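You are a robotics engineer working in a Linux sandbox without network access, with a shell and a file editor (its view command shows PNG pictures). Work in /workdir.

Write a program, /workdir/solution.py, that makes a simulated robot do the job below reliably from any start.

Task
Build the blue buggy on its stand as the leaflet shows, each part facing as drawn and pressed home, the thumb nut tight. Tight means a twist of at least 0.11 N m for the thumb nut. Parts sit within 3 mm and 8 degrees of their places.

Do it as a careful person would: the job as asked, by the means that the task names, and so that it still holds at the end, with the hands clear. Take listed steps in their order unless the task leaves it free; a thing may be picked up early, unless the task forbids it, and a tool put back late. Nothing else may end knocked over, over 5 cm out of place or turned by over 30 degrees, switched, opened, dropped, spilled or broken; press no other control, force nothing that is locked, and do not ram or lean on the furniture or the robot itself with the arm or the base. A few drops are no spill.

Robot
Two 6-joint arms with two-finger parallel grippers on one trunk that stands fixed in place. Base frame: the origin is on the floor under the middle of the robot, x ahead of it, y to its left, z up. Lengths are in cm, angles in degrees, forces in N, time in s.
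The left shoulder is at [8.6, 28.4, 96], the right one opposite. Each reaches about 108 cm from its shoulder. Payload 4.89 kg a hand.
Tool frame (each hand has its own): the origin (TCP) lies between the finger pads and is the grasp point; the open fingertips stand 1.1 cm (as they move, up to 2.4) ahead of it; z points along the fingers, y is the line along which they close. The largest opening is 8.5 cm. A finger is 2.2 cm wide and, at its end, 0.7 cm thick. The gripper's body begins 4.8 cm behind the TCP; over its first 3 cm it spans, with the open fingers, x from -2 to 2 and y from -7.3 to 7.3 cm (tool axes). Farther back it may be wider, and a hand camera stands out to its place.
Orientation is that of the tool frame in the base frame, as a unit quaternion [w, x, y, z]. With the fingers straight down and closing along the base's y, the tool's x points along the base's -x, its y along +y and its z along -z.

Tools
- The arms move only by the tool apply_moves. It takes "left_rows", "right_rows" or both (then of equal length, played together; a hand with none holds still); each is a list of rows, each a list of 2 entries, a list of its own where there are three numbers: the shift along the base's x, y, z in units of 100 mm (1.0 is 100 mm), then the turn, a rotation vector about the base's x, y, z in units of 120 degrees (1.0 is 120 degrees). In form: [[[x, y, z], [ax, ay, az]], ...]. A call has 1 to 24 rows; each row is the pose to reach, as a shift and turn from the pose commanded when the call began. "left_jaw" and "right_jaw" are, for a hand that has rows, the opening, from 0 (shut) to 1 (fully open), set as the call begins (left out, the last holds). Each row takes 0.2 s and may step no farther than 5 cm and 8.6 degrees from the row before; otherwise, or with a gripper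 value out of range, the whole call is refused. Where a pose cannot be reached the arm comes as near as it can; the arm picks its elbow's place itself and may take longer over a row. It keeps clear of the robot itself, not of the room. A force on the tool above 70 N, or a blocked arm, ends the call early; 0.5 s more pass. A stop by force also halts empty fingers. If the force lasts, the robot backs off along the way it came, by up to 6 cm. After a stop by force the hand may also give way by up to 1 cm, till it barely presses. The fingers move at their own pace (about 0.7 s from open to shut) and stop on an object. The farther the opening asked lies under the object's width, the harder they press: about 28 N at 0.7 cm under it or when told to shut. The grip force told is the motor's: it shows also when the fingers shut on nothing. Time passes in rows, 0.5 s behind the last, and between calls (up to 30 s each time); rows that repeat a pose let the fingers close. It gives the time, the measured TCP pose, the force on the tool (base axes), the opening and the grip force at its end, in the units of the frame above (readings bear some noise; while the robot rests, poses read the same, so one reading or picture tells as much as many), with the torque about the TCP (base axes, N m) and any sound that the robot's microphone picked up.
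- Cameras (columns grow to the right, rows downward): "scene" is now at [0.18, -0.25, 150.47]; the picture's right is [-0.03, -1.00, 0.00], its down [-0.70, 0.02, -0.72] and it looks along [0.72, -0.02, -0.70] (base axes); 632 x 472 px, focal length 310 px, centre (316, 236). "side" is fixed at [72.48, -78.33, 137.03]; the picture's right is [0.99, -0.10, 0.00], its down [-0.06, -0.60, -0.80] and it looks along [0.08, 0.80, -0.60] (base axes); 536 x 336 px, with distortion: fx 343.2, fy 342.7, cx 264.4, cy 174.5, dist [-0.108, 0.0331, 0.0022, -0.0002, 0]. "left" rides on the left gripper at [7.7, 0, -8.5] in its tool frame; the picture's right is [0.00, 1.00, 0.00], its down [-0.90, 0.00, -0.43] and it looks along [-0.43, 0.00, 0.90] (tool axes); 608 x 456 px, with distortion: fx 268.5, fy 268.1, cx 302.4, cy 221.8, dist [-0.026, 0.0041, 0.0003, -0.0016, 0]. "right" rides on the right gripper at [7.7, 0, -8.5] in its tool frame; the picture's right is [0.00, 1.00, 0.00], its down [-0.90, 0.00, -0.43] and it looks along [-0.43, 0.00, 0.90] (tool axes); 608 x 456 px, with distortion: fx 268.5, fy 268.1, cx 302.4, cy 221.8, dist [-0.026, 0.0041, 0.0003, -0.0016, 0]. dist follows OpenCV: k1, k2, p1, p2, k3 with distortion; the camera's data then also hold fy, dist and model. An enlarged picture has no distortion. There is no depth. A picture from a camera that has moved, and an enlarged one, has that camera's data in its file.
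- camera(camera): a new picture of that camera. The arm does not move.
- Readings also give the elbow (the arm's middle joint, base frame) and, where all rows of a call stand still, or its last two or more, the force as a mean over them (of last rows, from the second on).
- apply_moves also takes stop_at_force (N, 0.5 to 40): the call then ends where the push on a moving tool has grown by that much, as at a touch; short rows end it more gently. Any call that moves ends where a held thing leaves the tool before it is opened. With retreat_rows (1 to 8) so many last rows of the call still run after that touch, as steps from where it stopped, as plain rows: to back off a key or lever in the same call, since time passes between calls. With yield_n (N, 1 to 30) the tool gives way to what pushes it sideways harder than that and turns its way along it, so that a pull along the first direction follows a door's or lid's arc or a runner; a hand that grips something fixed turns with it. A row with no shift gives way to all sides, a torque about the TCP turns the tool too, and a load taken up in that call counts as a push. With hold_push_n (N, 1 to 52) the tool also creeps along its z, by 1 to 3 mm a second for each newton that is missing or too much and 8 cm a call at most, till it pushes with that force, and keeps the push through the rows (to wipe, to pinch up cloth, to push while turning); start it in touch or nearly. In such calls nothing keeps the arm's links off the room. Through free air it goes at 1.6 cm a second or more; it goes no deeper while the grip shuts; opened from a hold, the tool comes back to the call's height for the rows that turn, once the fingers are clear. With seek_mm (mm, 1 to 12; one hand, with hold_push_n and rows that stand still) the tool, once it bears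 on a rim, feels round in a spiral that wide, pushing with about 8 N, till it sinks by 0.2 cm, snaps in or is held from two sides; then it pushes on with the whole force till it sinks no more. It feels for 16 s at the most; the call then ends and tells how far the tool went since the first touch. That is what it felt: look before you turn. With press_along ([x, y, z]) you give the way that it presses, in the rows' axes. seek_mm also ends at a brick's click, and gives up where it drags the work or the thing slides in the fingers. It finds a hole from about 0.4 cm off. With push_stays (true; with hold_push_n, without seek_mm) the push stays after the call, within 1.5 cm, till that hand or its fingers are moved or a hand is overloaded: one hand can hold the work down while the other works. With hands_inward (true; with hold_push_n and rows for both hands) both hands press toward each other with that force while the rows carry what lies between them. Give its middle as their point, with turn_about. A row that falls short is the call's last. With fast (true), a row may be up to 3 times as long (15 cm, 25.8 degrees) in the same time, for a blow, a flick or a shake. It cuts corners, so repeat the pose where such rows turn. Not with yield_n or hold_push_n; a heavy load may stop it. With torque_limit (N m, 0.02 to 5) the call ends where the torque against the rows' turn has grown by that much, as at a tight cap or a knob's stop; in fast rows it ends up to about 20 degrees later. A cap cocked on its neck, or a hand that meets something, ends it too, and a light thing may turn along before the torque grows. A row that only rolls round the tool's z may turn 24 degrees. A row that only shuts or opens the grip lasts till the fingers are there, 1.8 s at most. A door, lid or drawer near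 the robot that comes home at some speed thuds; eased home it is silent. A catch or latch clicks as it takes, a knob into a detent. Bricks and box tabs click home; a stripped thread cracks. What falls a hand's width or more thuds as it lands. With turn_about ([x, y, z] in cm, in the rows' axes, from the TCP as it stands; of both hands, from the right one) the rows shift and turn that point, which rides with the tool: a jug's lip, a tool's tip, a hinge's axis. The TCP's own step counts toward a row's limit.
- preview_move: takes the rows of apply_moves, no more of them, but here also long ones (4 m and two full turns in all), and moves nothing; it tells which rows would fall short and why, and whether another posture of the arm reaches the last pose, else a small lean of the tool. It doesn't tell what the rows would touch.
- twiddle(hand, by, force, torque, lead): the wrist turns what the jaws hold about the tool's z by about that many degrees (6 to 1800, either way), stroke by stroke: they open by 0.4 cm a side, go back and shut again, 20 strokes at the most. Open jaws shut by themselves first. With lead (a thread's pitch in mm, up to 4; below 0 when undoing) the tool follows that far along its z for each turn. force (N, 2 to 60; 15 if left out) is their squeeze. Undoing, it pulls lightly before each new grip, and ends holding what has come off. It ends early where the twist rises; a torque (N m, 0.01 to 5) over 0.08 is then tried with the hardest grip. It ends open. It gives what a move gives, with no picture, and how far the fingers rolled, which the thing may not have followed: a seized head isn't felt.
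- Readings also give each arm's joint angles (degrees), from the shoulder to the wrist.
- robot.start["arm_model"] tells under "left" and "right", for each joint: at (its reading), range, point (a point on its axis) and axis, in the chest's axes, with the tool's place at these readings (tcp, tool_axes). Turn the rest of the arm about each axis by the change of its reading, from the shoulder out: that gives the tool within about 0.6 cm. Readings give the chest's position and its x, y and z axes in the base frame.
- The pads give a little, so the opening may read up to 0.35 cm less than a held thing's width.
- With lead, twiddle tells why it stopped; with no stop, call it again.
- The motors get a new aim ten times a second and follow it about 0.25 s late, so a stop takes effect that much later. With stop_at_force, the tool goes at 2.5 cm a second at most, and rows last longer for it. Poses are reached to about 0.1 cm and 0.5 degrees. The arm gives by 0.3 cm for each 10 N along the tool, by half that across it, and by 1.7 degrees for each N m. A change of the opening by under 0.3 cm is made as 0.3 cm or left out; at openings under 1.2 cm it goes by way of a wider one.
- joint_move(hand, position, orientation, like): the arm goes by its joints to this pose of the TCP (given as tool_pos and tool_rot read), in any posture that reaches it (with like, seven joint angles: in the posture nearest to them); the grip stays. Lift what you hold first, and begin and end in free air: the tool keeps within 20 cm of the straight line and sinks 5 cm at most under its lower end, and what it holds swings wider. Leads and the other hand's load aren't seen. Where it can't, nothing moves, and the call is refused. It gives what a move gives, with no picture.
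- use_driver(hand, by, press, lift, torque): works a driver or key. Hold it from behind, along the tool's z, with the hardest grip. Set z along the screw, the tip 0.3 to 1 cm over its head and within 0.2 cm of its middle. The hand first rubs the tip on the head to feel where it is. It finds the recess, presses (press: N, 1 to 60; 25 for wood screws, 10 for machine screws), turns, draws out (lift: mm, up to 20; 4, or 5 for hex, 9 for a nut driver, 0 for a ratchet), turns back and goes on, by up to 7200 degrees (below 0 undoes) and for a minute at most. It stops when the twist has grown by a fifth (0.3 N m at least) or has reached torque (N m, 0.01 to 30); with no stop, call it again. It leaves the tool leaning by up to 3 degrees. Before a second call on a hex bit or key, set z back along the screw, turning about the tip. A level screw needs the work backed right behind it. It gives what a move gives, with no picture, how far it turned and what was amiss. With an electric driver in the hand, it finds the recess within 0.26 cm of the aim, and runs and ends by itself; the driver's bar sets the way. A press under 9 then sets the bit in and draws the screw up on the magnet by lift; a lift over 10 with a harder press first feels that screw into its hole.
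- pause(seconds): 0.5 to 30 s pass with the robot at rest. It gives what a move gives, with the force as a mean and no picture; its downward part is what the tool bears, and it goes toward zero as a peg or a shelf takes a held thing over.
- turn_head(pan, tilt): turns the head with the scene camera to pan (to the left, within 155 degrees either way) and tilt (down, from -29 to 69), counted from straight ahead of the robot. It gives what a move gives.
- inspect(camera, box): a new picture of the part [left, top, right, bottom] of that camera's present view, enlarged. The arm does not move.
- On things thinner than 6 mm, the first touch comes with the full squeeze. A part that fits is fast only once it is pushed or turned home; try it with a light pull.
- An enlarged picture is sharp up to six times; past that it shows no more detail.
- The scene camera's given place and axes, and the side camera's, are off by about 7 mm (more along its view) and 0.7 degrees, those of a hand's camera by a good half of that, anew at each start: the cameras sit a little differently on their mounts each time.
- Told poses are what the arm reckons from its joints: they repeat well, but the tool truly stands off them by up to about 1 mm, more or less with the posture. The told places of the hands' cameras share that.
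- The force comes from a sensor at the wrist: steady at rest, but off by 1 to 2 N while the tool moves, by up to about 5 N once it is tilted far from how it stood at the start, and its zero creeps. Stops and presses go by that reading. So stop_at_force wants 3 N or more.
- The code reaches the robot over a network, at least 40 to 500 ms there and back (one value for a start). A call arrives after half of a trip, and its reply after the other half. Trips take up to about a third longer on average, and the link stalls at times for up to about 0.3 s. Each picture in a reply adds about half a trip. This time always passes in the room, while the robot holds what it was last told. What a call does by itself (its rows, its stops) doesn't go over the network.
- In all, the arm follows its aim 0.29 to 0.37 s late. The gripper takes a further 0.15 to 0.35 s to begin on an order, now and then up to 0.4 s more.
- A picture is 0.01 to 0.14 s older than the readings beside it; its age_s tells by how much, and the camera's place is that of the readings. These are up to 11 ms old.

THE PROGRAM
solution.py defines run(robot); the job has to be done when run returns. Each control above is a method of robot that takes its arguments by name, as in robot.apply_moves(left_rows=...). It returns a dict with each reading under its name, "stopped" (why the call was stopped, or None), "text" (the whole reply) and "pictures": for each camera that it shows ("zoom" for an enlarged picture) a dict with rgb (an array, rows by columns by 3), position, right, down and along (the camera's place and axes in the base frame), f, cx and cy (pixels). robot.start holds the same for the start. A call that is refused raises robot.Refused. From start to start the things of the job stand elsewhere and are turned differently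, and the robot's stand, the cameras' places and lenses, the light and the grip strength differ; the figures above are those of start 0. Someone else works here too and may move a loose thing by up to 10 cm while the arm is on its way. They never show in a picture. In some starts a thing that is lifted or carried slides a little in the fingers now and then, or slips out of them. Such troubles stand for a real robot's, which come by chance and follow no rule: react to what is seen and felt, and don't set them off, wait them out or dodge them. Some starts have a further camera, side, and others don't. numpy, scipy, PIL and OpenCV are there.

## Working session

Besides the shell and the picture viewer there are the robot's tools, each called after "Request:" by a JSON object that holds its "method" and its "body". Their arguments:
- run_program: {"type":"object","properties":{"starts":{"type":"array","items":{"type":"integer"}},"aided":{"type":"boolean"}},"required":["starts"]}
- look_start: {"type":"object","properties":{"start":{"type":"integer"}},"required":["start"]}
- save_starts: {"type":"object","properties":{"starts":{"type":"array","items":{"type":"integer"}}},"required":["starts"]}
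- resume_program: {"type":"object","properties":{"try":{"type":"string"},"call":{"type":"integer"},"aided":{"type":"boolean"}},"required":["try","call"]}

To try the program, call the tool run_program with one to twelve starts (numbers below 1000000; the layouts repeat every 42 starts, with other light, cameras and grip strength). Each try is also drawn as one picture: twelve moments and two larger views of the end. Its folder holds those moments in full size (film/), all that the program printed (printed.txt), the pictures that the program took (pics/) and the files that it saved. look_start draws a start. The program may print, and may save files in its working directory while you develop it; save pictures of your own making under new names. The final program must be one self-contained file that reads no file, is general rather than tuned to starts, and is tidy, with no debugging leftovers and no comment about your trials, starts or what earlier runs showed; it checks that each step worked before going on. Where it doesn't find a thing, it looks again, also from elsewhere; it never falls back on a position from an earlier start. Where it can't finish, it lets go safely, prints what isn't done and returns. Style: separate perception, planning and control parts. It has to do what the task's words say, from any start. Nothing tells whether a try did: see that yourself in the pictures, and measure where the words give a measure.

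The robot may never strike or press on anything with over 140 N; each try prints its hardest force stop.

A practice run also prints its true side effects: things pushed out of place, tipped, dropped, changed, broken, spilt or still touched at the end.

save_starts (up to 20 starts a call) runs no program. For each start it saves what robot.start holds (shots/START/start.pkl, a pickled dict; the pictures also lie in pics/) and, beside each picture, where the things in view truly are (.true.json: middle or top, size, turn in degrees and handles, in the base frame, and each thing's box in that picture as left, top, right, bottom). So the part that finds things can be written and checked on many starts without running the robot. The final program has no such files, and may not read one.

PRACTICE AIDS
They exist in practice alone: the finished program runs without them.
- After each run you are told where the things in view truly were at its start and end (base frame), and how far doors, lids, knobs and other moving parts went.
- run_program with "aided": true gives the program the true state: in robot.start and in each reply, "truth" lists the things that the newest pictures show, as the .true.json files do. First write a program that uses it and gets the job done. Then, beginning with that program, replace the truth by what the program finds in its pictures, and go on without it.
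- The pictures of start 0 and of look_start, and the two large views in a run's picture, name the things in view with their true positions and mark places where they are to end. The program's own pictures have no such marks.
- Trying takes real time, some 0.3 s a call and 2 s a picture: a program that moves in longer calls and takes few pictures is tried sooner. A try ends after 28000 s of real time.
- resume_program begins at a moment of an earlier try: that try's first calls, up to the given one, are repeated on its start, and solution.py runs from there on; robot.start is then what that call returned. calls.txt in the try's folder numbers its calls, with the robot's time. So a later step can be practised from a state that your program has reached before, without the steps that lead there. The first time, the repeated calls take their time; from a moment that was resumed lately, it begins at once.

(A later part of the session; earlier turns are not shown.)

```bash
cd /workdir; cat src/20_views.py src/22_search.py
```

```text
# ======================================================================================
# Perception
# ======================================================================================

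def told_pose(picture):
    return pose(picture['position'], squared([picture[k] for k in ('right', 'down', 'along')]))


def in_sight(points, eye, things):
    """Which points none of the things hides from the eye."""
    seen = np.ones(len(points), bool)
    rays = unit(points - eye)
    for shape, where in things:
        near = norm(np.cross(rays, apply(where, shape.middle) - eye)) < shape.radius
        near = np.flatnonzero(near & seen)
        if len(near):
            back = inverse(where)
            seen[near] = ~shape.hides(apply(back, points[near]), apply(back, eye))
    return seen


class Camera:
    """A camera's lens, and what is learnt about it: its error on its mount, its colour cast."""

    def __init__(self, picture):
        self.focal, self.centre = picture['f'], np.array([picture['cx'], picture['cy']])
        self.size = np.array(picture['rgb'].shape[1::-1])
        self.error = np.eye(4)
        self.white = None

    def box_around(self, told, point, half):
        """The part of the picture that reaches half a width to either side of a point."""
        local = apply(inverse(told @ self.error), point)
        depth = max(local[2], 1)
        reach = np.minimum(half * self.focal / depth * np.array([1, 0.75]), self.size / 2 - 1)
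        middle = np.clip(local[:2] / depth * self.focal + self.centre, reach, self.size - reach)
        return [int(edge) for edge in (*(middle - reach), *(middle + reach))]


class View:
    """An enlarged picture, with the things that may stand between it and what it shows."""

    def __init__(self, picture, camera, blockers=()):
        self.camera, self.blockers = camera, list(blockers)
        self.rgb = np.asarray(picture['rgb'], np.float32)
        self.focal, self.centre = picture['f'], np.array([picture['cx'], picture['cy']]) - 0.5
        self.told = told_pose(picture)
        self.size = np.array(self.rgb.shape[1::-1])

    @property
    def pose(self):
        return self.told @ self.camera.error

    @property
    def eye(self):
        return self.pose[:3, 3]

    def project(self, points):
        local = apply(inverse(self.pose), points)
        return local[..., :2] / np.maximum(local[..., 2:], 0.1) * self.focal + self.centre

    def on_level(self, pixels, height):
        """Where the rays through some pixels meet a level plane."""
        flat = (np.asarray(pixels, float) - self.centre) / self.focal
        rays = np.concatenate([flat, np.ones_like(flat[..., :1])], -1) @ self.pose[:3, :3].T
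        return self.eye + rays * (height - self.eye[2]) / np.minimum(rays[..., 2:], -1e-3)

    def scale(self, point):
        """Pixels to the cm at a point."""
        return self.focal / max((point - self.eye) @ self.pose[:3, 2], 0.1)

    def shows(self, points, others=()):
        """Which points lie in the picture with no blocker or other thing before them."""
        pixels = self.project(points)
        seen = np.all((pixels > 3) & (pixels < self.size - 4), axis=1)
        seen[seen] = in_sight(points[seen], self.eye, [*self.blockers, *others])
        return seen

    def sample(self, pixels, image=None):
        pixels = pixels.astype(np.float32)
        return cv2.remap(self.rgb if image is None else image, pixels[..., 0], pixels[..., 1],
                         cv2.INTER_LINEAR, borderMode=cv2.BORDER_REPLICATE)


@dataclass
class EdgeHits:
    """Model edges in one view, and the steps in colour found on either side of them."""
    index: np.ndarray
    normals: np.ndarray
    levers: np.ndarray
    weights: np.ndarray
    offsets: np.ndarray
    strengths: np.ndarray
    pixel: float

    def match(self, twist, spread):
        """Each edge's likeliest offset after the twist, and how far to trust it."""
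        moved = self.levers @ twist
        spread = max(spread, 0.8 * self.pixel)
        odds = self.strengths * np.exp(-0.5 * ((self.offsets - moved[:, None]) / spread) ** 2)
        best = odds.argmax(1)[:, None]
        odds, offsets = (np.take_along_axis(v, best, 1)[:, 0] for v in (odds, self.offsets))
        return offsets, self.weights * odds


def find_edges(view, shape, where, reach, others=(), most=400):
    """Looks for steps in colour within reach of the shape's edges."""
    index, points, normals, weights = shape.contour(apply(inverse(where), view.eye), most)
    points, normals = apply(where, points), normals @ where[:3, :3].T
    seen = view.shows(points, others) & view.shows(points + 0.06 * normals, others)
    index, points, normals, weights = index[seen], points[seen], normals[seen], weights[seen]
    levers = np.c_[normals, np.cross(points - where[:3, 3], normals)]
    pixel = 1 / view.scale(apply(where, shape.middle))
    if not len(points):
        return EdgeHits(index, normals, levers, weights, np.zeros((0, 1)), np.zeros((0, 1)), pixel)
    step = max(0.75 * pixel, reach / 22)
    offsets = np.arange(-int(reach / step) - 4, int(reach / step) + 5) * step
    at = view.project(points)
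    across = (view.project(points + 0.01 * normals) - at) / 0.01
    along = unit(across) @ [[0, 1], [-1, 0]] * 1.5
    lines = at[:, None] + offsets[None, :, None] * across[:, None]
    colours = sum(view.sample(lines + k * along[:, None]) for k in (-1, 0, 1)) / 3
    fine = ndimage.gaussian_filter1d(colours, 1.1, axis=1, order=1, mode='nearest')
    level = ndimage.gaussian_filter1d(colours.mean(2), 3, axis=1, mode='nearest')
    slope = norm(fine)
    left, middle, right = slope[:, :-2], slope[:, 1:-1], slope[:, 2:]
    peak = (middle > left) & (middle >= right)
    between = 0.5 * (left - right) / np.minimum(left - 2 * middle + right, -1e-6)
    contrast = np.maximum(middle - 1.2, 0) / (level[:, 1:-1] + 40)
    strengths = np.where(peak, contrast / (contrast + 0.025), 0)
    top = np.argsort(-strengths, axis=1)[:, :6]
    places = np.take_along_axis(offsets[1:-1] + step * np.clip(between, -1, 1), top, 1)
    return EdgeHits(index, normals, levers, weights, places,
                    np.take_along_axis(strengths, top, 1), pixel)


@dataclass
class Fit:
    """A pose found in pictures, how well it fits, and how sharply they fix it."""
    pose: np.ndarray
    edges: float
    information: np.ndarray
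    seen: int
    paint: float = 0.0

    @property
    def score(self):
        return self.edges + self.paint

    @property
    def good(self):
        return self.edges > 0.42 and self.paint > 0.3 and self.score > 0.95

    @property
    def confirmed(self):
        """Whether it bears out an expected pose; for that the edges do, where glare spoils colours."""
        return self.good or self.edges > 0.6 and self.seen > 50

    @property
    def evidence(self):
        return self.edges + 0.15 * np.log1p(self.seen)


def belief(where, shift, degrees, axes=np.eye(3)):
    """A prior: the pose, known to about these shifts along and angles about some axes."""
    spreads = np.r_[shift * np.ones(3), np.radians(degrees) * np.ones(3)]
    frame = np.kron(np.eye(2), axes) / spreads
    return where, frame @ frame.T


def levelled(where):
    return pose(where[:3, 3], shortest_turn(where[:3, 2], Z) @ where[:3, :3])


def refine(views, shape, where, spread=0.2, prior=None, others=(), most=400):
    """Fits the shape's edges to the pictures, starting from a pose about spread off.

    The prior is a pose and the information matrix of a twist away from it.
    """
    loose = np.diag([1.0] * 3 + [shape.radius ** 2] * 3)
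    spreads = [s for s in (0.3, 0.18, 0.1) if s <= spread] + [0.055, 0.035]
    for wide in spreads:
        hits = [find_edges(v, shape, where, 2.5 * wide, others, most) for v in views]
        levers = np.concatenate([h.levers for h in hits])
        twist = np.zeros(6)
        for narrow in np.linspace(1, 0.6, 5) * wide:
            offsets, trust = np.concatenate([h.match(twist, narrow) for h in hits], axis=1)
            information = (levers.T * trust) @ levers / 0.15 ** 2
            matrix, vector = information + 4 * loose, levers.T @ (trust * offsets) / 0.15 ** 2
            if prior is not None:
                matrix, vector = matrix + prior[1], vector + prior[1] @ twist_between(where, prior[0])
            twist = np.linalg.solve(matrix, vector)
        where = twisted(where, twist)
    found = sum(h.match(twist, 0.035)[1].sum() for h in hits)
    return Fit(where, found / max(sum(h.weights.sum() for h in hits), 20), information, len(levers))


def colour_features(rgb):
    """Two chroma coordinates and the log of the brightness, for table-balanced colours."""
    red, green, blue = np.moveaxis(rgb, -1, 0)
    total = red + green + blue + 0.25
    return np.stack([(red - green) / total, (red + green - 2 * blue) / (2 * total),
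                     np.log(total / 3.25)], -1)


@lru_cache(None)
def paint_table():
    """For a grid of balanced colours, the chance of each paint."""
    levels = (np.arange(64) + 0.5) / 28
    features = colour_features(np.stack(np.meshgrid(levels, levels, levels, indexing='ij'), -1))
    odds = []
    for name in PAINTS:
        hue, chroma, light, *spreads = PAINT_COLOURS[name]
        local = (features @ turn(Z, hue) - [chroma, 0, light]) / spreads
        odds.append((1 + (local ** 2).sum(-1) / 8) ** -5.5 / np.prod(spreads))
    odds = np.stack(odds, -1).reshape(-1, len(PAINTS))
    return (odds / (odds.sum(1, keepdims=True) + 0.05)).astype(np.float32)


def paint_chances(view, rgb):
    cells = np.minimum(rgb / view.camera.white * 28, 63).astype(int)
    return paint_table()[(cells[..., 0] * 64 + cells[..., 1]) * 64 + cells[..., 2]]


def learn_white(views):
    """Takes the bare table's colour in some pictures of one camera as its white."""
    colours = np.concatenate([v.rgb[::3, ::3].reshape(-1, 3) for v in views])
    grey = colours[np.ptp(colours, axis=1) < 0.25 * colours.max(1)]
    grey = grey[grey.mean(1) > 0.65 * np.percentile(grey.mean(1), 80)]
    views[0].camera.white = np.median(grey, axis=0)


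def paint_weights(paints):
    """Weights of skin samples that give small patches of colour a fair say."""
    weights = (np.bincount(paints, minlength=1)[paints] + 4.0) ** -0.5
    return np.where(paints == PAINTS.index('silver'), 0, weights)


def paint_match(views, shape, where, others=()):
    """How well the colours in the pictures agree with the shape at this pose."""
    total, weight = 0.0, 1.0
    for view in views:
        points, paints = shape.skin(apply(inverse(where), view.eye))
        points = apply(where, points)
        seen = view.shows(points, others)
        if seen.any():
            colours = view.sample(view.project(points[seen])[None])[0]
            weights = paint_weights(paints[seen])
            total += weights @ paint_chances(view, colours)[np.arange(seen.sum()), paints[seen]]
            weight += weights.sum()
    return total / weight


def judge(views, shape, where, spread=0.2, prior=None, others=(), most=400):
    """Refines a pose, and scores its colours as well."""
    fit = refine(views, shape, where, spread, prior, others, most)
    fit.paint = paint_match(views, shape, fit.pose, others)
    return fit


class Finder:
    """Searches pictures for one shape over many rotations, by sliding point templates."""

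    EDGE_POINTS, SKIN_POINTS, HALO_POINTS, BINS = 60, 36, 14, 8
    SIGHTS = sphere_points(320)

    def __init__(self, shape, cell):
        self.shape, self.cell = shape, cell
        self.main_paint = np.bincount(shape.paints[shape.skin_solid]).argmax()
        self.templates = {}

    def _template(self, sight):
        """Edge, skin and halo points as seen along one sight line, with normals and paints."""
        if sight not in self.templates:
            shape, chance = self.shape, np.random.default_rng(sight)
            eye = shape.middle + self.SIGHTS[sight] * max(30, 4 * shape.radius)
            _, edges, normals, weights = shape.contour(eye, 300)
            halo = edges + 2 * self.cell * normals
            halo = halo[~shape.hides(2 * halo - eye, eye)]
            skin, paints = shape.skin(eye)
            picks = [chance.choice(len(w), n, len(w) < 2 * n, w / w.sum()) for w, n in (
                (weights ** 2, self.EDGE_POINTS), (paint_weights(paints) + 1e-6, self.SKIN_POINTS),
                (np.ones(len(halo)), self.HALO_POINTS))]
            points = np.concatenate([edges[picks[0]], skin[picks[1]], halo[picks[2]]])
            self.templates[sight] = points - shape.middle, normals[picks[0]], paints[picks[1]]
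        return self.templates[sight]

    def _responses(self, view, centre, axes, half):
        """Maps of edge direction and of paint, on a grid square to the line of sight."""
        fine = int(np.clip(self.cell * view.scale(centre) / 1.5, 1, 4))
        size = 2 * half + 1
        ticks = ((np.arange(size * fine) + 0.5) / fine - size / 2) * self.cell
        grid = centre + ticks[None, :, None] * axes[0] + ticks[:, None, None] * axes[1]
        blur = max(0.7, 0.4 * self.cell * view.scale(centre) / fine)
        rgb = view.sample(view.project(grid), cv2.GaussianBlur(view.rgb, (0, 0), blur))
        level = cv2.blur(rgb.mean(2), (5, 5)) + 40
        dx, dy = (cv2.Sobel(rgb, cv2.CV_32F, *d) / 8 for d in ((1, 0), (0, 1)))
        xx, yy, xy = ((p * q).sum(2) for p, q in ((dx, dx), (dy, dy), (dx, dy)))
        contrast = np.maximum(np.sqrt(xx + yy) - 1.2, 0) / level
        strength, direction = contrast / (contrast + 0.04), 0.5 * np.arctan2(2 * xy, xx - yy)
        maps = [strength * np.cos(direction - k * np.pi / self.BINS) ** 8 for k in range(self.BINS)]
        chances = paint_chances(view, rgb)
        maps += [*np.moveaxis(chances, -1, 0), 1 - chances[..., self.main_paint]]
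        maps = np.array(maps).reshape(-1, size, fine, size, fine)
        maps = np.concatenate([maps[:self.BINS].max((2, 4)), maps[self.BINS:].mean((2, 4))])
        return (100 * maps + 150 * ndimage.maximum_filter(maps, (1, 3, 3))).astype(np.uint8)

    def _slide(self, view, centre, rotations, shifts):
        """The score of each rotation at each shift across the line of sight."""
        toward, distance = unit(view.eye - centre), norm(view.eye - centre)
        across = unit(np.cross(toward, view.pose[:3, 1]))
        axes = np.array([across, np.cross(toward, across), toward])
        reach = int(1.15 * self.shape.radius / self.cell) + 4
        windows = sliding_window_view(self._responses(view, centre, axes, reach + shifts),
                                      (2 * shifts + 1,) * 2, axis=(1, 2))
        sights, which = np.unique((toward @ rotations @ self.SIGHTS.T).argmax(1), return_inverse=True)
        points, normals, paints = (np.array(t)[which] for t in zip(*map(self._template, sights)))
        onto = (axes @ rotations).transpose(0, 2, 1)
        points, normals = points @ onto, normals @ onto
        cells = np.rint(points[..., :2] / (1 - points[..., 2:] / distance) / self.cell).astype(int)
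        cells = np.clip(cells + reach, 0, 2 * reach)
        bins = np.rint(np.arctan2(normals[..., 1], normals[..., 0]) / np.pi * self.BINS).astype(int)
        halo = np.full((len(rotations), self.HALO_POINTS), self.BINS + len(PAINTS))
        channels = np.concatenate([bins % self.BINS, self.BINS + paints, halo], axis=1)
        scores = np.zeros((len(rotations), 2 * shifts + 1, 2 * shifts + 1), np.uint16)
        for k in range(channels.shape[1]):
            scores += windows[channels[:, k], cells[:, k, 1], cells[:, k, 0]]
        return scores, axes

    def guesses(self, views, centre, reach, rotations, places, count):
        """The best distinct poses; places gives, for a rotation, where the middle may lie."""
        shifts = int((reach + 0.5) / self.cell) + 1
        slid = [self._slide(view, centre, rotations, shifts) for view in views]
        found = []
        for k in np.argsort(-sum(s.max((1, 2)).astype(int) for s, _ in slid))[:400]:
            middles = places(rotations[k])
            total = np.zeros(len(middles))
            for view, (scores, axes) in zip(views, slid):
                local = (middles - centre) @ axes.T
                cells = local[:, :2] / (1 - local[:, 2:] / norm(view.eye - centre)) / self.cell
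                cells = np.rint(cells).astype(int) + shifts
                inside = np.all((cells >= 0) & (cells <= 2 * shifts), axis=1)
                total[inside] += scores[k, cells[inside, 1], cells[inside, 0]]
            origin = middles[total.argmax()] - rotations[k] @ self.shape.middle
            found.append((total.max(), pose(origin, rotations[k])))
        chosen = []
        for _, where in sorted(found, key=lambda f: -f[0]):
            if all(np.sum(where[:3, :3] * c[:3, :3]) < 2.88 or
                   norm(where[:3, 3] - c[:3, 3]) > 4 * self.cell for c in chosen):
                chosen.append(where)
                if len(chosen) == count:
                    break
        return chosen

    def best(self, views, guesses, others=()):
        fits = [judge(views, self.shape, where, 2 * self.cell, None, others, 160)
                for where in guesses]
        fits = sorted(fits, key=lambda fit: -fit.score)[:3]
        return max((judge(views, self.shape, fit.pose, 0.2, None, others) for fit in fits),
                   key=lambda fit: fit.score)

    def lying(self, views, centre, reach, rotations, floors, count=14, others=()):
        """The best fit with the middle over a place near centre and the foot on one of the floors."""
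        ticks = np.arange(-reach, reach + 1e-6, self.cell)
        feet = grid(ticks + centre[0], ticks + centre[1], floors)
        outline = self.shape.outline - self.shape.middle
        return self.best(views, self.guesses(views, centre, reach, rotations,
                                             lambda rot: feet - Z * (outline @ rot[2]).min(),
                                             count), others)


def spins(ups, step):
    """The rotations that turn one of these directions of a part upward, at every heading."""
    return np.concatenate([turn(Z, np.arange(0, 360, step)) @ shortest_turn(up, Z) for up in ups])


@lru_cache(None)
def finder(shape):
    return Finder(shape, 0.2 if shape.radius < 8 else 0.4)


@lru_cache(None)
def any_rotation():
    return np.concatenate([spins(sphere_points(90), 15), spins([X, -X, Y, -Y, Z, -Z], 10)])
```

```bash
cd /workdir; cat src/24_world.py src/30_kinematics.py
```

```text
@dataclass(eq=False)
class Thing:
    """Something on the table, and its pose if that is known.

    A part is fast once it has snapped in or is tight, and fitted once it has been checked.
    """
    shape: Shape
    pose: np.ndarray = None
    slot: Slot = None
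    doubtful: bool = False
    fast: bool = False
    fitted: bool = False

    @property
    def kind(self):
        return self.slot.kind

    @property
    def middle(self):
        return apply(self.pose, self.shape.middle)


class World:
    """What is believed about the table and the things on it."""

    USUAL_TABLE_HEIGHT = 74.0

    def __init__(self):
        self.chassis, self.stand = Thing(CHASSIS), Thing(STAND)
        self.cards = {side: Thing(shape) for side, shape in CARDS.items()}
        self.parts = [Thing(slot.kind.shape, slot=slot) for slot in SLOTS]
        self.level = self.USUAL_TABLE_HEIGHT
        self.edge = None
        self.bare_places = np.zeros((0, 2))

    def things(self, *but):
        """The shapes and poses of all that has been found."""
        return [(thing.shape, thing.pose)
                for thing in (self.chassis, self.stand, *self.cards.values(), *self.parts)
                if thing.pose is not None and thing not in but]

    def goal(self, part):
        return self.chassis.pose @ part.slot.place

    def way_in(self, part):
        return self.chassis.pose[:3, :3] @ part.slot.way

    def set_up(self, chassis):
        """Takes the chassis, level on its stand, as the measure of the table's height."""
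        self.chassis.pose = self.stand.pose = chassis
        self.level = chassis[2, 3] - STAND_HEIGHT

    def move_chassis(self, where):
        """Moves the buggy and its stand over the table."""
        where = levelled(shifted(where, Z * (self.chassis.pose - where)[2, 3]))
        change = where @ inverse(self.chassis.pose)
        for thing in (self.chassis, self.stand, *(part for part in self.parts if part.fitted)):
            thing.pose = change @ thing.pose

    def floor_under(self, point):
        """The height of the table, card or chassis plate at a place."""
        if np.all(abs(apply(inverse(self.chassis.pose), point)[:2]) < (10, 5)):
            return self.level + STAND_HEIGHT
        on_card = any(np.all(abs(apply(inverse(card.pose), point)[:2]) < (11.5, 10))
                      for card in self.cards.values() if card.pose is not None)
        return self.level + CARD_THICKNESS * on_card

    def floors_near(self, point):
        """The heights at which a thing near a place may rest."""
        highest = max(self.floor_under(point + 2 * shift) for shift in (X, Y, -X, -Y)) - self.level
        return self.level + np.arange(0, min(3.2 * highest + 0.4, STAND_HEIGHT + 4.5), 0.3)

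    def within_work_area(self, points):
        across = points[..., :2] - self.chassis.pose[:2, 3]
        return (points[..., 0] > self.edge) & (across[..., 0] < 30) & (abs(across[..., 1]) < 56)


def blobs(strength, width, count):
    """The pixels where a map, blurred to this width, peaks highest."""
    smooth = cv2.GaussianBlur(strength, (0, 0), width)
    peaks = np.argwhere((smooth == ndimage.maximum_filter(smooth, int(3 * width))) & (smooth > 0.04))
    return peaks[np.argsort(-smooth[tuple(peaks.T)])[:count], ::-1]


def unexplained(view, paint, things):
    """The chance of a paint at each pixel, save where known things show that paint."""
    chance = paint_chances(view, cv2.GaussianBlur(view.rgb, (0, 0), 0.8))[..., PAINTS.index(paint)]
    chance = np.ascontiguousarray(chance)
    for shape, where in [*things, *view.blockers]:
        for solid in shape.solids:
            if paint == solid.paint or paint == 'white' and solid.paint == 'silver':
                corners = apply(where, solid.corners)
                hull = cv2.convexHull(view.project(corners).clip(-4000, 4000).astype(np.int32))
                border = 2 * (solid.rounding + 0.15) * view.scale(corners.mean(0))
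                cv2.fillConvexPoly(chance, hull, 0)
                cv2.polylines(chance, [hull], True, 0, int(np.clip(border, 1, 60)))
    return chance


def spot_chassis(view, level):
    """Places in a wide picture where a blue plate may lie."""
    places = grid(np.arange(45, 115, 1.0), np.arange(-60, 60, 1.0), [level + STAND_HEIGHT])
    pixels = view.project(places).reshape(70, 120, 2)
    blue = paint_chances(view, view.sample(pixels))[..., PAINTS.index('blue')]
    plate = cv2.blur(blue, (9, 17)) - cv2.blur(blue, (21, 31))
    return [places[row * 120 + column] for column, row in blobs(plate, 2, 4)]


def find_chassis(view, near, reach):
    """The best fit of the bare chassis with the top of its plate near a point."""
    floors = near[2] - 0.3 + np.linspace(-0.7, 0.7, 7) * min(reach, 3)
    best = finder(CHASSIS).lying([view], near + Z * CHASSIS.middle[2], reach,
                                 turn(Z, np.arange(-12, 13, 2)), floors, 4)
    for shares in ((-0.04, -0.02, 0, 0.02, 0.04), (-0.01, 0, 0.01)):
        starts = [shifted(levelled(best.pose), share * (best.pose[:3, 3] - view.eye))
                  for share in shares]
        best = max(best, *(judge([view], CHASSIS, start, 0.3) for start in starts),
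                   key=lambda fit: fit.edges)
    return best


def sight_chassis(views, near):
    """The views in which the bare chassis is clearly made out, each with its own fit."""
    fits = [find_chassis(view, near, 3) for view in views]
    near = max(fits, key=lambda fit: fit.edges).pose[:3, 3]
    fits = [fit if fit.edges > 0.65 else find_chassis(view, near, 0.8)
            for view, fit in zip(views, fits)]
    return [(view, fit) for view, fit in zip(views, fits) if fit.edges > 0.55]


def track_chassis(views, world, reach):
    """The fit of the chassis, with the parts on it, within reach of where it's believed to be."""
    believed = world.chassis.pose

    def fit(where):
        change = where @ inverse(believed)
        others = [(part.shape, change @ part.pose if part.fitted else part.pose)
                  for part in world.parts if part.pose is not None]
        return judge(views, CHASSIS, where, 0.3, belief(where, 0.5, 1), others, 1200)

    best = fit(believed)
    if best.edges < 0.55:
        rotations = turn(Z, np.arange(-3 * reach, 3 * reach + 1, 2)) @ believed[:3, :3]
        found = finder(CHASSIS).lying(views, world.chassis.middle, reach, rotations,
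                                      believed[2, 3] + np.array([-0.3, 0.1]), 4)
        best = max(best, fit(best.pose), fit(found.pose), key=lambda f: f.evidence)
    return best


def calibrate(sightings, chassis):
    """Solves for the cameras' errors and the chassis' pose, from its fits in many views."""
    cameras = list({view.camera: None for view, _ in sightings})
    floor = np.diag([0.03 ** 2] * 3 + [0.002 ** 2] * 3)
    rows = [(view, inverse(view.pose) @ fit.pose, np.linalg.inv(np.linalg.cholesky(
        np.linalg.inv(fit.information + 1e-3 * np.eye(6)) + floor))) for view, fit in sightings]

    def misfits(twists):
        where, *errors = twists.reshape(-1, 6)
        out = [(errors / np.array([0.5] * 3 + [0.009] * 3)).ravel()]
        for view, local, weight in rows:
            seen = view.told @ twisted(np.eye(4), errors[cameras.index(view.camera)]) @ local
            out.append(weight @ twist_between(twisted(chassis, where), seen))
        return np.concatenate(out)

    solved = least_squares(misfits, np.zeros(6 + 6 * len(cameras)), loss='soft_l1', f_scale=2)
    where, *errors = solved.x.reshape(-1, 6)
    for camera, error in zip(cameras, errors):
        camera.error = twisted(np.eye(4), error)
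    return twisted(chassis, where)


def find_table_edge(view, world):
    """The x of the table's front edge: the first line across the picture before the stand."""
    x, y = world.chassis.pose[:2, 3]
    xs, ys = np.arange(x - 13, x - 23, -0.1), np.arange(y - 16, y + 16, 0.5)
    pixels = view.project(grid(ys, xs, [world.level])[:, [1, 0, 2]])
    colours = np.log(view.sample(pixels.reshape(len(ys), -1, 2)) + 10)
    steps = norm(np.median(ndimage.gaussian_filter1d(colours, 1.5, axis=1, order=1), axis=0))
    return xs[np.argmax(steps > 0.3 * steps.max())]


def find_bare_places(views, world):
    """Places near the front edge around which the pictures show nothing but table."""
    xs, ys = world.edge + np.arange(0.6, 22, 0.25), world.chassis.pose[1, 3] + np.arange(-50, 50, 0.25)
    places, bare = grid(xs, ys, [world.level]), np.zeros((len(xs), len(ys)), bool)
    for view in views:
        colours = view.sample(view.project(places).reshape(*bare.shape, 2))
        features = colour_features(cv2.blur(colours, (3, 3)) / view.camera.white)
        plain = (norm(features[..., :2]) < 0.05) & (features[..., 2] > -0.7)
        bare |= plain & view.shows(places).reshape(bare.shape)
    roomy = ndimage.distance_transform_edt(np.pad(bare, 1))[1:-1, 1:-1] * 0.25 > 3
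    return places.reshape(*bare.shape, 3)[::4, ::4, :2][roomy[::4, ::4]]


def find_card(view, side, world):
    """The best fit of the parts card that lies to one side of the chassis."""
    shape, near = CARDS[side], world.chassis.pose[:3, 3] + SIDES[side] * 21 * Y
    others = world.things(world.cards[side], *world.parts)
    return finder(shape).lying([view], np.r_[near[:2], world.level + shape.middle[2]], 9,
                               turn(Z, np.arange(-24, 25, 2)), [world.level], 3, others)


def fit_card(views, card, world):
    """Refines a card's pose; it lies flat on the table."""
    flat = levelled(shifted(card.pose, Z * (world.level - card.pose[2, 3])))
    return judge(views, card.shape, flat, 0.3, belief(flat, (1, 1, 0.02), (0.05, 0.05, 3)),
                 world.things(card))


def overlaps(shape, where, things):
    """Whether a fair share of the shape would lie inside other things."""
    points = apply(where, 0.8 * shape.skin_points[:80] + 0.2 * shape.middle)
    return any((other.depths(apply(inverse(there), points)).max(1) > 0.05).mean() > 0.15
               for other, there in things
               if norm(apply(there, other.middle) - where[:3, 3]) < other.radius + shape.radius)


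def find_loose(views, part, world):
    """Fits of a part at the places where its key paint shows and no known thing explains it."""
    others, shape, fits = world.things(part), part.shape, []
    rotations = np.concatenate([any_rotation()[::2], spins(part.kind.rests, 10)])
    for view in views:
        scale = view.scale(view.on_level(view.size / 2, world.level))
        chance = unexplained(view, part.kind.key_paint, others)
        places = view.on_level(grid(*map(np.arange, chance.shape))[:, ::-1], world.level + 1)
        chance *= world.within_work_area(places).reshape(chance.shape)
        labels, _ = ndimage.label(chance > 0.5)
        vast = np.bincount(labels.ravel()) > 12 * (shape.radius * scale) ** 2
        chance[ndimage.binary_dilation(vast[labels] & (labels > 0), iterations=4)] = 0
        for pixel in blobs(chance, 0.3 * shape.radius * scale, 3):
            floor = world.floor_under(view.on_level(pixel, world.level + STAND_HEIGHT + 1))
            if floor < world.level + STAND_HEIGHT:
                floor = world.floor_under(view.on_level(pixel, world.level + 1))
            fits.append(finder(shape).lying([view], view.on_level(pixel, floor + 1),
                                            0.6 + 0.4 * shape.radius, rotations, [floor], 6, others))
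    distinct = []
    for fit in sorted(fits, key=lambda fit: -fit.score):
        if fit.score > 0.6 and not overlaps(shape, fit.pose, others) and \
                all(apart(fit.pose, other.pose)[0] > 2.5 for other in distinct):
            distinct.append(fit)
    return distinct


def find_near(views, part, world):
    """The best fit of a part, in any posture, near where it's believed to be."""
    others, middle = world.things(part), part.middle
    believed = judge(views, part.shape, part.pose, 0.3, None, others)
    searched = finder(part.shape).lying(views, middle, 1.8, any_rotation(),
                                        world.floors_near(middle), 14, others)
    best = searched if searched.score > believed.score + 0.03 else believed
    for flip in part.kind.lookalikes:
        rival = judge(views, part.shape, best.pose @ pose(rot=flip), 0.1, None, others)
        best = rival if rival.score > best.score + 0.02 else best
    return best


def find_in_hand(view, part, tool, grip, others):
    """The fit of a held part, which the pads keep square to them but may let sink and turn."""
    def fit(where):
        prior = belief(where, (0.15, 0.1, 0.15), (2, 6, 2), tool[:3, :3])
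        return judge([view], part.shape, where, 0.2, prior, others)

    pads = tool @ pose(1.5 * Z)
    guesses = [shifted(tool @ grip, -sunk * way_out(tool)) for sunk in np.arange(0.2, 1.5, 0.2)]
    guesses += [pads @ pose(rot=turn(Y, degrees)) @ inverse(pads) @ tool @ grip
                for degrees in (-40, -25, -12, 12, 25, 40)]
    kept, slid = fit(tool @ grip), max(map(fit, guesses), key=lambda f: f.evidence)
    return slid if slid.evidence > kept.evidence + 0.05 else kept


def misfit(part, chassis, where):
    """How far a part stands short of its place, how far aside, and by what angle it's turned."""
    place = part.slot.place
    local = part.kind.nearest_twin(inverse(chassis) @ where, place)
    offset = apply(place, part.shape.middle) - apply(local, part.shape.middle)
    return offset @ part.slot.way, norm(np.cross(offset, part.slot.way)), apart(local, place)[1]


# ======================================================================================
# Planning
# ======================================================================================

def cone(axis, a, b, value, sign):
    """The angle about the axis that brings the dot product of a and b to the value."""
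    fixed = (a @ axis) * (b @ axis)
    along, across = dot(a, b) - fixed, dot(np.cross(axis, a), b)
    ratio = (value - fixed) / np.hypot(along, across)
    opening = np.arccos(np.where(abs(ratio) <= 1, ratio, np.nan))
    return np.degrees(np.arctan2(across, along) + sign * opening)


class Kinematics:
    """One six-joint arm with three parallel axes, kept in the posture that it starts in."""

    def __init__(self, model, chest):
        joints = np.flatnonzero(norm(np.array(model['axis'])) > 0.5)
        self.start, self.limits = (np.array(model[k])[joints] for k in ('at', 'range'))
        self.points = apply(chest, np.array(model['point'])[joints])
        self.axes = unit(np.array(model['axis'])[joints]) @ chest[:3, :3].T
        self.tool = chest @ pose(model['tcp'], squared(model['tool_axes']))
        self.wrist = self.points[5] + self.axes[5] * ((self.points[4] - self.points[5]) @ self.axes[5])
        self.posture = min(itertools.product(BOTH, repeat=3), key=lambda signs: np.nan_to_num(
            norm(self.solve(self.tool[None], signs)[0] - self.start), nan=np.inf))

    def forward(self, joints):
        """The tool's poses, and a point on each joint, for rows of joint angles."""
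        chain, points = np.eye(4)[None].repeat(len(joints), 0), []
        for point, axis, change in zip(self.points, self.axes, (joints - self.start).T):
            points.append(apply(chain, point[None])[:, 0])
            rot = turn(axis, change)
            chain = chain @ pose(point - rot @ point, rot)
        return chain @ self.tool, np.stack(points, 1)

    def solve(self, tools, posture=None):
        """Joint angles for a stack of tool poses; NaN where a pose is out of reach."""
        shoulder, flip, elbow = posture or self.posture
        points, axes, hinge = self.points, self.axes, self.axes[1]
        change = tools @ inverse(self.tool)
        wrist = apply(change, self.wrist[None])[:, 0] - points[0]
        pan = cone(axes[0], hinge, wrist, hinge @ (self.wrist - points[0]), shoulder)
        back = turn(axes[0], -pan)
        rest = back @ change[:, :3, :3]
        bend = cone(axes[4], axes[5], hinge, rest @ axes[5] @ hinge, flip)
        roll = swing(axes[5], hinge @ rest, hinge @ turn(axes[4], bend))
        pitch = rest @ turn(axes[5], -roll) @ turn(axes[4], -bend)
        flat = np.eye(3) - np.outer(hinge, hinge)
        span = (rotate(back, wrist) + points[0] - pitch @ (self.wrist - points[3]) - points[1]) @ flat
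        upper, fore = (points[2] - points[1]) @ flat, (points[3] - points[2]) @ flat
        fold = cone(axes[2], fore, upper, (dot(span, span) - upper @ upper - fore @ fore) / 2, elbow)
        lift = swing(hinge, upper + turn(axes[2], fold) @ fore, span)
        nod = (swing(hinge, axes[4], pitch @ axes[4]) - lift - fold * (axes[2] @ hinge)) \
            * (axes[3] @ hinge)
        middle = self.limits.mean(1)
        joints = (self.start + np.c_[pan, lift, fold, nod, bend, roll] - middle + 180) % 360
        joints += middle - 180
        joints[~np.all((joints >= self.limits[:, 0]) & (joints <= self.limits[:, 1]), 1)] = np.nan
        return joints

    def strain(self, joints):
        """A cost that grows toward the arm's limits and its singular postures."""
        spare = np.minimum(joints - self.limits[:, 0], self.limits[:, 1] - joints).min(1)
        spare = np.minimum.reduce([spare - 4, joints[:, 2] - 12, 72 - abs(abs(joints[:, 4]) - 90)])
        return np.where(spare > 0, 2 * np.exp(-np.fmax(spare, 0) / 8), np.inf)


class Relief:
    """The height of everything on the table, grown by several margins."""

    CELL, MARGINS = 0.1, (0.08, 0.2, 0.35, 0.6, 1.2)

    def __init__(self, world, *but):
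        self.corner = np.array([world.edge - 12, world.chassis.pose[1, 3] - 64])
        heights = np.full((680, 1280), world.level, np.float32)
        heights[:int(11 / self.CELL)] = 0
        for shape, where in world.things(*but):
            for solid, planes in zip(shape.solids, shape.solid_planes):
                self._raise(heights, apply(where, solid.corners), planes @ inverse(where), solid)
        self.grown = [self._grow(heights, margin / self.CELL) + margin for margin in self.MARGINS]
        self.roof = self._grow(self.grown[-1][::10, ::10].copy(), 5)

    @staticmethod
    def _grow(heights, cells):
        size = 2 * round(cells) + 1
        return cv2.dilate(heights, cv2.getStructuringElement(cv2.MORPH_ELLIPSE, (size, size)))

    def _raise(self, heights, corners, planes, solid):
        """Draws one convex solid."""
        low, high = (np.clip((end[:2] - self.corner) / self.CELL, 0, heights.shape).astype(int)
                     for end in (corners.min(0) - solid.rounding, corners.max(0) + solid.rounding + 0.1))
        window = heights[low[0]:high[0], low[1]:high[1]]
        centres = self.corner + (grid(*map(np.arange, low, high)) + 0.5) * self.CELL
        slopes = np.where(abs(planes[:, 2]) < 1e-4, 1e-4, planes[:, 2])
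        levels = -(centres @ planes[:, :2].T + planes[:, 3] - 0.02) / slopes
        top, bottom = levels[:, slopes > 0].min(1), levels[:, slopes < 0].max(1)
        np.maximum(window, np.where(top >= bottom, top, 0).reshape(window.shape), out=window)

    def _above(self, heights, points, cell):
        cells = ((points[..., :2] - self.corner) / cell).astype(np.int32)
        cells = np.clip(cells, 0, np.array(heights.shape, np.int32) - 1)
        return np.all(points[..., 2] > heights[cells[..., 0], cells[..., 1]], axis=-1)

    def room(self, poses, points, least=0):
        """For each pose, how many of the margins the points that it carries keep."""
        kept = np.zeros(len(poses), int)
        for start in range(0, len(poses), 300):
            clear = np.arange(start, min(start + 300, len(poses)))
            placed = apply(poses[clear].astype(np.float32), points.astype(np.float32))
            for level in range(least, len(self.grown)):
                above = self._above(self.grown[level], placed, self.CELL)
                clear, placed = clear[above], placed[above]
                kept[clear] = level + 1
        return kept

    def clears(self, points, radius):
        """Whether balls around each set of points stay above everything near them."""
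        return self._above(self.roof, points - radius * Z, 10 * self.CELL)


def hull_points(solids, spacing):
    """Points along the solids' edges and over their faces."""
    points = []
    for solid in solids:
        for triangle in solid.corners[ConvexHull(solid.corners).simplices]:
            count = int(norm(triangle - np.roll(triangle, 1, 0)).max() / spacing * 2) + 1
            shares = grid(*[np.arange(count + 1) / count] * 2)
            shares = shares[shares.sum(1) < 1.001]
            points.append(np.c_[shares, 1 - shares.sum(1)] @ triangle)
    points = np.concatenate([solid.corners for solid in solids] + points)
    first = np.unique(np.rint(points / spacing), axis=0, return_index=True)[1]
    return np.concatenate([solid.corners for solid in solids] + [points[first]])


@lru_cache(256)
def gripper_points(gap, sweep):
    """Points on the fingers, and on the rest of the hand, as it opens from a gap by a sweep."""
    return hull_points(finger_solids(gap, sweep), 0.4), hull_points(hand_solids(gap + sweep), 1.3)


def all_gripper_points(gap):
    return np.concatenate(gripper_points(round(float(gap), 1), 0))
```

```bash
cd /workdir; cat src/32_grasps.py src/34_routes.py
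```

```text
SWEEP = 0.3
MOST_TILT = 68
REGRASP_COST = 10
ROOM_COSTS = np.array([np.inf, 6, 2.5, 0.7, 0, 0])


@dataclass
class Holds:
    """Ways to hold a part: the tool's poses in the part's frame, their widths and their costs."""
    poses: np.ndarray
    widths: np.ndarray
    costs: np.ndarray

    def __getitem__(self, index):
        return Holds(self.poses[index], self.widths[index], self.costs[index])


def under_pad(points, offsets):
    """How far each (x, z) point lies within the pad, for each (x, z) place of the pad's tip."""
    across, along = np.moveaxis(points[None] - offsets[:, None], -1, 0)
    return np.minimum(PAD_HALF_WIDTH - abs(across), -along)


def pinch_holds(shape, pinch):
    """The holds by one pair of faces, from all round, that bite well and touch nothing else."""
    spans, normal = np.array(pinch.spans, float), np.eye(3)[pinch.axis]
    centre, width = spans.mean(1), np.ptp(spans[pinch.axis])
    face = np.unique(grid(*[np.linspace(*span, 9) for span in spans]) * (1 - normal), axis=0)
    face -= centre * (1 - normal)
    body = np.r_[shape.skin_points[:600], shape.outline] - centre
    proud = body[abs(body @ normal) > width / 2 + 0.04]
    offsets = grid(np.arange(-3, 4) * 0.3, np.arange(-0.5, 1.3, 0.2))
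    for heading in np.arange(0, 360, 7.5):
        along = turn(normal, heading) @ np.roll(normal, 1)
        plane = np.array([np.cross(normal, along), along])
        cover = under_pad(face @ plane.T, offsets)
        touch = np.clip(cover, 0, 0.2) + 1e-9
        bite, off_centre = cover.max(1), norm(touch @ face / touch.sum(1)[:, None])
        costs = pinch.cost + 6 * np.fmax(0.75 - bite, 0) + 1.5 * off_centre + 0.5 * abs(offsets[:, 0])
        tools = offsets - [0, fingertip(width)]
        fine = (bite > 0.25) & (tools[:, 1] - (body @ along).min() < 4.4) & \
            ~np.any(under_pad(proud @ plane.T, offsets) > -0.12, axis=1)
        for s in BOTH:
            rot = np.c_[s * plane[0], s * normal, along]
            yield pose(centre + tools[fine] @ plane, rot), np.full(fine.sum(), width), costs[fine]


@lru_cache(None)
def holds_of(kind):
    found = [holds for pinch in kind.pinches for holds in pinch_holds(kind.shape, pinch)]
    return Holds(*map(np.concatenate, zip(*found)))


def tilt(tools):
    return angle(tools[..., :3, 2], -Z)


def way_out(tools):
    """The most upright direction in which the pads slide off what they hold."""
    closing = tools[..., :3, 1]
    return unit(Z - closing * closing[..., 2:])


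def leaning(tools):
    """The cost of a tool's tilt, and of closing the fingers along a slope."""
    tilts, slopes = tilt(tools), abs(90 - angle(tools[..., :3, 1], Z))
    return np.where(tilts < MOST_TILT, (tilts / 45) ** 4 + (slopes / 30) ** 2, np.inf)


def crowding(room, tools, widths):
    """The cost of too little room round the open fingers and the hand."""
    costs = np.zeros(len(tools))
    for width in np.unique(widths):
        these = np.flatnonzero(widths == width)
        fingers, hand = gripper_points(width, SWEEP)
        kept = room(tools[these], fingers)
        free = these[kept > 0]
        kept[kept > 0] = np.minimum(kept[kept > 0], np.fmax(room(tools[free], hand) - 1, 0))
        costs[these] = ROOM_COSTS[kept]
    return costs


def rest_pose(shape, up):
    """The shape's pose on the floor z = 0, with its middle over the origin."""
    rot = shortest_turn(up, Z)
    return pose(np.r_[-(rot @ shape.middle)[:2], -(shape.outline @ rot[2]).min()], rot)


def least_over_twins(kind, where, holds, cost_of):
    """For each hold, its least cost over the twins of a part's pose, and that twin."""
    twins = kind.twins(where)
    costs = np.array([cost_of(twin @ holds.poses, holds.widths) for twin in twins])
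    return costs.min(0), twins[costs.argmin(0)]


def on_bare_table(tools, widths):
    """The cost of tool poses over a floor z = 0 with nothing else about."""
    def room(poses, points):
        lowest = (poses[:, 2, :3].astype('f') @ points.T.astype('f')).min(1, initial=np.inf)
        return np.searchsorted(Relief.MARGINS, lowest + poses[:, 2, 3])

    costs = leaning(tools)
    able = np.isfinite(costs)
    costs[able] += crowding(room, tools[able], widths[able])
    return costs


def rest_costs(kind, holds):
    """For each of a part's rests and each hold, the cost of standing the hand there."""
    return np.array([least_over_twins(kind, rest_pose(kind.shape, up), holds, on_bare_table)[0]
                     for up in kind.rests])


@lru_cache(None)
def usual_rest_costs(kind):
    return rest_costs(kind, holds_of(kind))


@dataclass
class Pick:
    """How to take a part: with which hand, by which hold, and from which twin of its pose."""
    cost: float
    side: str
    hold: Holds
    twin: np.ndarray
    opening: float = 0.0


class GraspPlanner:
    """Chooses holds that bring a part to its slot, by way of rests on the table if need be."""

    def __init__(self, world, arms):
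        self.world, self.arms = world, arms
        self.failures = []

    def stance(self, side, relief, tools, widths):
        """The cost of standing an arm with its fingers round a part at each tool pose."""
        arm, costs = self.arms[side], leaning(tools)
        able = np.flatnonzero(np.isfinite(costs))
        joints = arm.solve(tools[able])
        costs[able] += arm.strain(joints) + arm.strain(arm.solve(shifted(tools[able], 8 * Z))) / 4
        able, joints = able[np.isfinite(costs[able])], joints[np.isfinite(costs[able])]
        costs[able[~relief.clears(arm.forward(joints)[1][:, 3:], WRIST_RADIUS)]] = np.inf
        costs[able] += crowding(relief.room, tools[able], widths[able])
        sloping = np.flatnonzero(np.isfinite(costs) & (abs(tools[:, 2, 1]) > 0.15))
        above = shifted(tools[sloping], 1.5 * way_out(tools[sloping]))
        costs[sloping] += crowding(relief.room, above, widths[sloping])
        for failed in self.failures:
            alike = (tools[:, :3, :3] * failed[:3, :3]).sum((1, 2)) > 2.93
            costs += 4 * (alike & (norm(tools[:, :3, 3] - failed[:3, 3]) < 2))
        return costs

    def fitting(self, side, relief, part, holds):
        """For each hold, the cost of putting the part in with it, and the twin of the goal."""
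        def cost_of(tools, widths):
            return self.stance(side, relief, tools, widths) + 1.5 * (tilt(tools) / 30) ** 2

        costs, goals = least_over_twins(part.kind, self.world.goal(part), holds, cost_of)
        if part.slot.sideways and side != part.slot.side:
            costs[:] = np.inf
        if part.slot.pitch:
            on_axis = (tilt(holds.poses) < 5) & (norm(holds.poses[:, :2, 3]) < 0.25)
            costs[~on_axis] = np.inf
        return costs + holds.costs, goals

    def onward(self, side, relief, part):
        """The cost still to come after taking the part by each hold, or from each rest."""
        holds, resting = holds_of(part.kind), usual_rest_costs(part.kind)
        held = fitting = self.fitting(side, relief, part, holds)[0]
        for _ in range(3):
            lying = REGRASP_COST + (resting + holds.costs + held).min(1)
            held = np.minimum(fitting, (resting + lying[:, None]).min(0))
        return held, lying

    def pick(self, part):
        """The best way to take a part from where it lies, or None."""
        relief, holds, picks = Relief(self.world, part), holds_of(part.kind), []
        for side in self.arms:
            ahead = holds.costs + self.onward(side, relief, part)[0]
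            useful = np.flatnonzero(np.isfinite(ahead))
            if len(useful):
                costs, twins = least_over_twins(part.kind, part.pose, holds[useful],
                                                partial(self.stance, side, relief))
                best = np.argmin(costs + ahead[useful])
                across = 0.1 * max(-SIDES[side] * part.middle[1], 0)
                picks.append(Pick(costs[best] + ahead[useful][best] + across, side,
                                  holds[useful[best]], twins[best]))
        pick = min(picks, key=lambda p: p.cost, default=None)
        if pick is None or np.isinf(pick.cost):
            return None
        tool, width = (pick.twin @ pick.hold.poses)[None], pick.hold.widths
        sweeps = [sweep for sweep in (0.5, 0.75) if width + 2 * sweep <= FULL_OPENING and
                  relief.room(tool, np.concatenate(gripper_points(width, sweep)))[0] >= 2]
        pick.opening = width + 2 * max(sweeps, default=SWEEP)
        return pick

    def regrip(self, part):
        """A hand, a tool pose and an opening that stand the fingers round a part in its slot."""
        relief, holds = Relief(self.world, part), holds_of(part.kind)
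        costs, goals = self.fitting(part.slot.side, relief, part, holds)
        best = costs.argmin()
        tool = part.kind.nearest_twin(part.pose, goals[best]) @ holds.poses[best]
        return part.slot.side, tool, holds.widths[best] + 1.2

    def place(self, side, part, grip, gap):
        """Where a held part should go: its pose there, and whether that's its slot; or None."""
        relief = Relief(self.world, part)
        hold = Holds(inverse(grip)[None], np.array([round(gap, 1)]), np.zeros(1))
        (cost,), (goal,) = self.fitting(side, relief, part, hold)
        held, lying = self.onward(side, relief, part)
        by_rest = rest_costs(part.kind, hold)[:, 0] + lying
        for rest in np.argsort(by_rest):
            if by_rest[rest] < cost - 3:
                where = self._resting_place(side, relief, part, hold, rest, held)
                if where is not None:
                    return where, False
        return (goal, True) if np.isfinite(cost) else None

    def _resting_place(self, side, relief, part, hold, rest, held):
        """A bare place and a heading at which the part can be laid down and taken up anew."""
        kind, holds, world = part.kind, holds_of(part.kind), self.world
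        flat = rest_pose(kind.shape, kind.rests[rest])
        spots = np.c_[world.bare_places, np.full(len(world.bare_places), world.level)]
        ring = turn(Z, np.arange(0, 360, 20)) @ X
        yard = np.concatenate([ring * share * (kind.shape.radius + 1.5) for share in (0, 0.3, 0.6, 1)])
        spots = spots[relief.room(pose(spots), yard + 0.4 * Z) >= 3]
        spots = spots[spots[:, 0] > world.edge + kind.shape.radius + 1.5]
        if not len(spots):
            return None
        spots = np.random.default_rng(len(self.failures)).permutation(spots)[:120]
        stands = pose(spots[:, None], turn(Z, np.arange(0, 360, 15))).reshape(-1, 4, 4)

        def cost_at(places, hold):
            twin = least_over_twins(kind, flat, hold, on_bare_table)[1][0]
            return twin, self.stance(side, relief, places @ twin @ hold.poses[0],
                                     hold.widths.repeat(len(places)))

        twin, costs = cost_at(stands, hold)
        costs += 2 * np.exp((world.edge + kind.shape.radius - stands[:, 0, 3]) / 2) + \
            0.03 * abs(stands[:, 1, 3] - world.chassis.pose[1, 3])
        short = np.argsort(costs)[:600]
        ahead = holds.costs + held
        choices = np.argsort(usual_rest_costs(kind)[rest] + ahead)[:60]
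        choices = choices[np.unique(holds.poses[choices, :3, :3].round(2), True, axis=0)[1]]
        costs = costs[short] + np.min([cost_at(stands[short], holds[[k]])[1] + ahead[k]
                                       for k in np.sort(choices)[:8]], axis=0)
        return stands[short[costs.argmin()]] @ twin if np.isfinite(costs.min()) else None

    def touch(self, part, point, way, sides):
        """A hand and a tool pose that set the shut fingertips on a part, or None.

        They meet it on the line that runs along the way through one of its points.
        """
        skin = apply(part.pose, part.shape.skin_points - point) - part.pose[:3, 3]
        reach = 0.9 if way[2] < -0.5 else 0.4
        target = apply(part.pose, point) + way * (skin[norm(np.cross(skin, way)) < reach] @ way).min()
        if way[2] < -0.5:
            rots = np.concatenate([turn(Y, -lean) @ outlook(np.arange(0, 360, 15), 0) for lean in (0, 8)])
            tips = np.array([0, 0, fingertip(0)])
        else:
            rots = np.concatenate([turn(Y, -lean) @ outlook(swing(Z, X, way), np.arange(20, 41, 5))
                                   for lean in (0, 10, 20)])
            tips = np.array([0.08 - PAD_HALF_WIDTH, 0, fingertip(0) - 0.1])
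        tools, relief = pose(target - rots @ tips, rots), Relief(self.world, part)
        costs = np.array([self.stance(side, relief, tools, np.zeros(len(tools))) for side in sides])
        side, best = np.unravel_index(np.argmin(costs + tilt(tools) / 10), costs.shape)
        return (sides[side], tools[best]) if np.isfinite(costs[side, best]) else None


ROW_STEP, ROW_TURN = 4.0, 7.5


def straight_path(start, goal, step=ROW_STEP):
    """Poses from start (left out) to goal, no more than a step and a row's turn apart."""
    distance, degrees = apart(start, goal)
    count = int(np.ceil(max(distance / step, degrees / ROW_TURN) - 0.002))
    return [twisted(start, twist_between(start, goal) * (k + 1) / count) for k in range(count)]


def crossings(arm, start, goal):
    """Paths that turn the tool as the joints like to: along a straight line, and along an arc."""
    ends = arm.solve(np.array([start, goal]))
    if not np.isnan(ends).any():
        count = int(max(abs(ends[1] - ends[0]).sum(), apart(start, goal)[0])) + 2
        arc = arm.forward(np.linspace(*ends, count))[0]
        yield pose(np.linspace(start[:3, 3], goal[:3, 3], count), arc[:, :3, :3])
        yield arc


def thinned(arm, path):
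    """As few of a fine path's poses as keep the steps within a row's limits."""
    joints, kept = arm.solve(path), [0]
    for k in range(2, len(path)):
        distance, degrees = apart(path[kept[-1]], path[k])
        if distance > ROW_STEP or degrees > ROW_TURN or abs(joints[k] - joints[kept[-1]]).max() > 10:
            kept.append(k - 1)
    return [*path[kept[1:]], path[-1]]


def plan_route(arm, relief, start, goal, points):
    """A lift, a crossing and a descent that carry the points over everything; or None."""
    for height in min(start[2, 3], goal[2, 3]) + np.arange(0, 32, 1.5):
        up, over = (shifted(end, Z * max(height - end[2, 3], 0)) for end in (start, goal))
        for path in crossings(arm, up, over):
            joints = arm.solve(path)
            if not np.isnan(joints).any() and abs(np.diff(joints, axis=0)).max() < 8 and \
                    relief.clears(arm.forward(joints)[1][:, 3:], WRIST_RADIUS).all() and \
                    np.all(relief.room(path, points, 4) == 5):
                slow = shifted(goal, Z * min(over[2, 3] - goal[2, 3], 3))
                return (straight_path(start, up), thinned(arm, path),
                        straight_path(over, slow, 3) + straight_path(slow, goal, 1))
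    return None


def sighting_poses(mount, target, distance, rots):
    """The tool's poses, at these rotations, with the camera aimed at the target from a distance."""
    return pose(target - rots @ (mount[:3, 2] * distance + mount[:3, 3]), rots)


def outlook(headings, tilts):
    """The tool's rotation when tilted forward from upright and then turned to a heading."""
    return turn(Z, headings) @ turn(Y, -np.asarray(tilts)) @ DOWN


class Lookouts:
    """The poses from which one hand's camera can see a thing, and how good they are."""

    def __init__(self, arm, mount, relief, thing, others, distance):
        rots = outlook(*grid(np.arange(-180, 180, 15), (-4, 10, 24)).T)
        tools = np.concatenate([sighting_poses(mount, thing.middle, distance + more, rots)
                                for more in (0, 5)])
        joints = arm.solve(tools)
        costs = arm.strain(joints) + np.repeat([0, 0.7], len(rots)) + abs(tilt(tools) - 10) / 40
        clear = relief.room(shifted(tools, -2 * Z), all_gripper_points(FULL_OPENING), 4) == 5
        able = np.isfinite(costs) & clear
        self.arm, self.tools, self.joints, self.costs = arm, tools[able], joints[able], costs[able]
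        self.target, self.eyes = thing.middle, (self.tools @ mount)[:, :3, 3]
        points = apply(thing.pose, 0.9 * thing.shape.skin_points[:24] + 0.1 * thing.shape.middle)
        self.costs += [8 * (1 - in_sight(points, eye, others).mean()) for eye in self.eyes]

    def best(self, here, earlier_eyes, facing=None):
        """A pose near the present one, with a line of sight unlike the earlier ones."""
        sights = unit(self.eyes - self.target)
        costs = self.costs + np.nan_to_num(abs(self.joints - self.arm.solve(here[None])).sum(1)) / 200
        for eye in earlier_eyes:
            costs += 8 * np.fmax(1 - angle(sights, eye - self.target) / 50, 0)
        if facing is not None:
            costs += 20 * np.fmax(0.5 - sights @ facing, 0)
        return self.tools[costs.argmin()]
```

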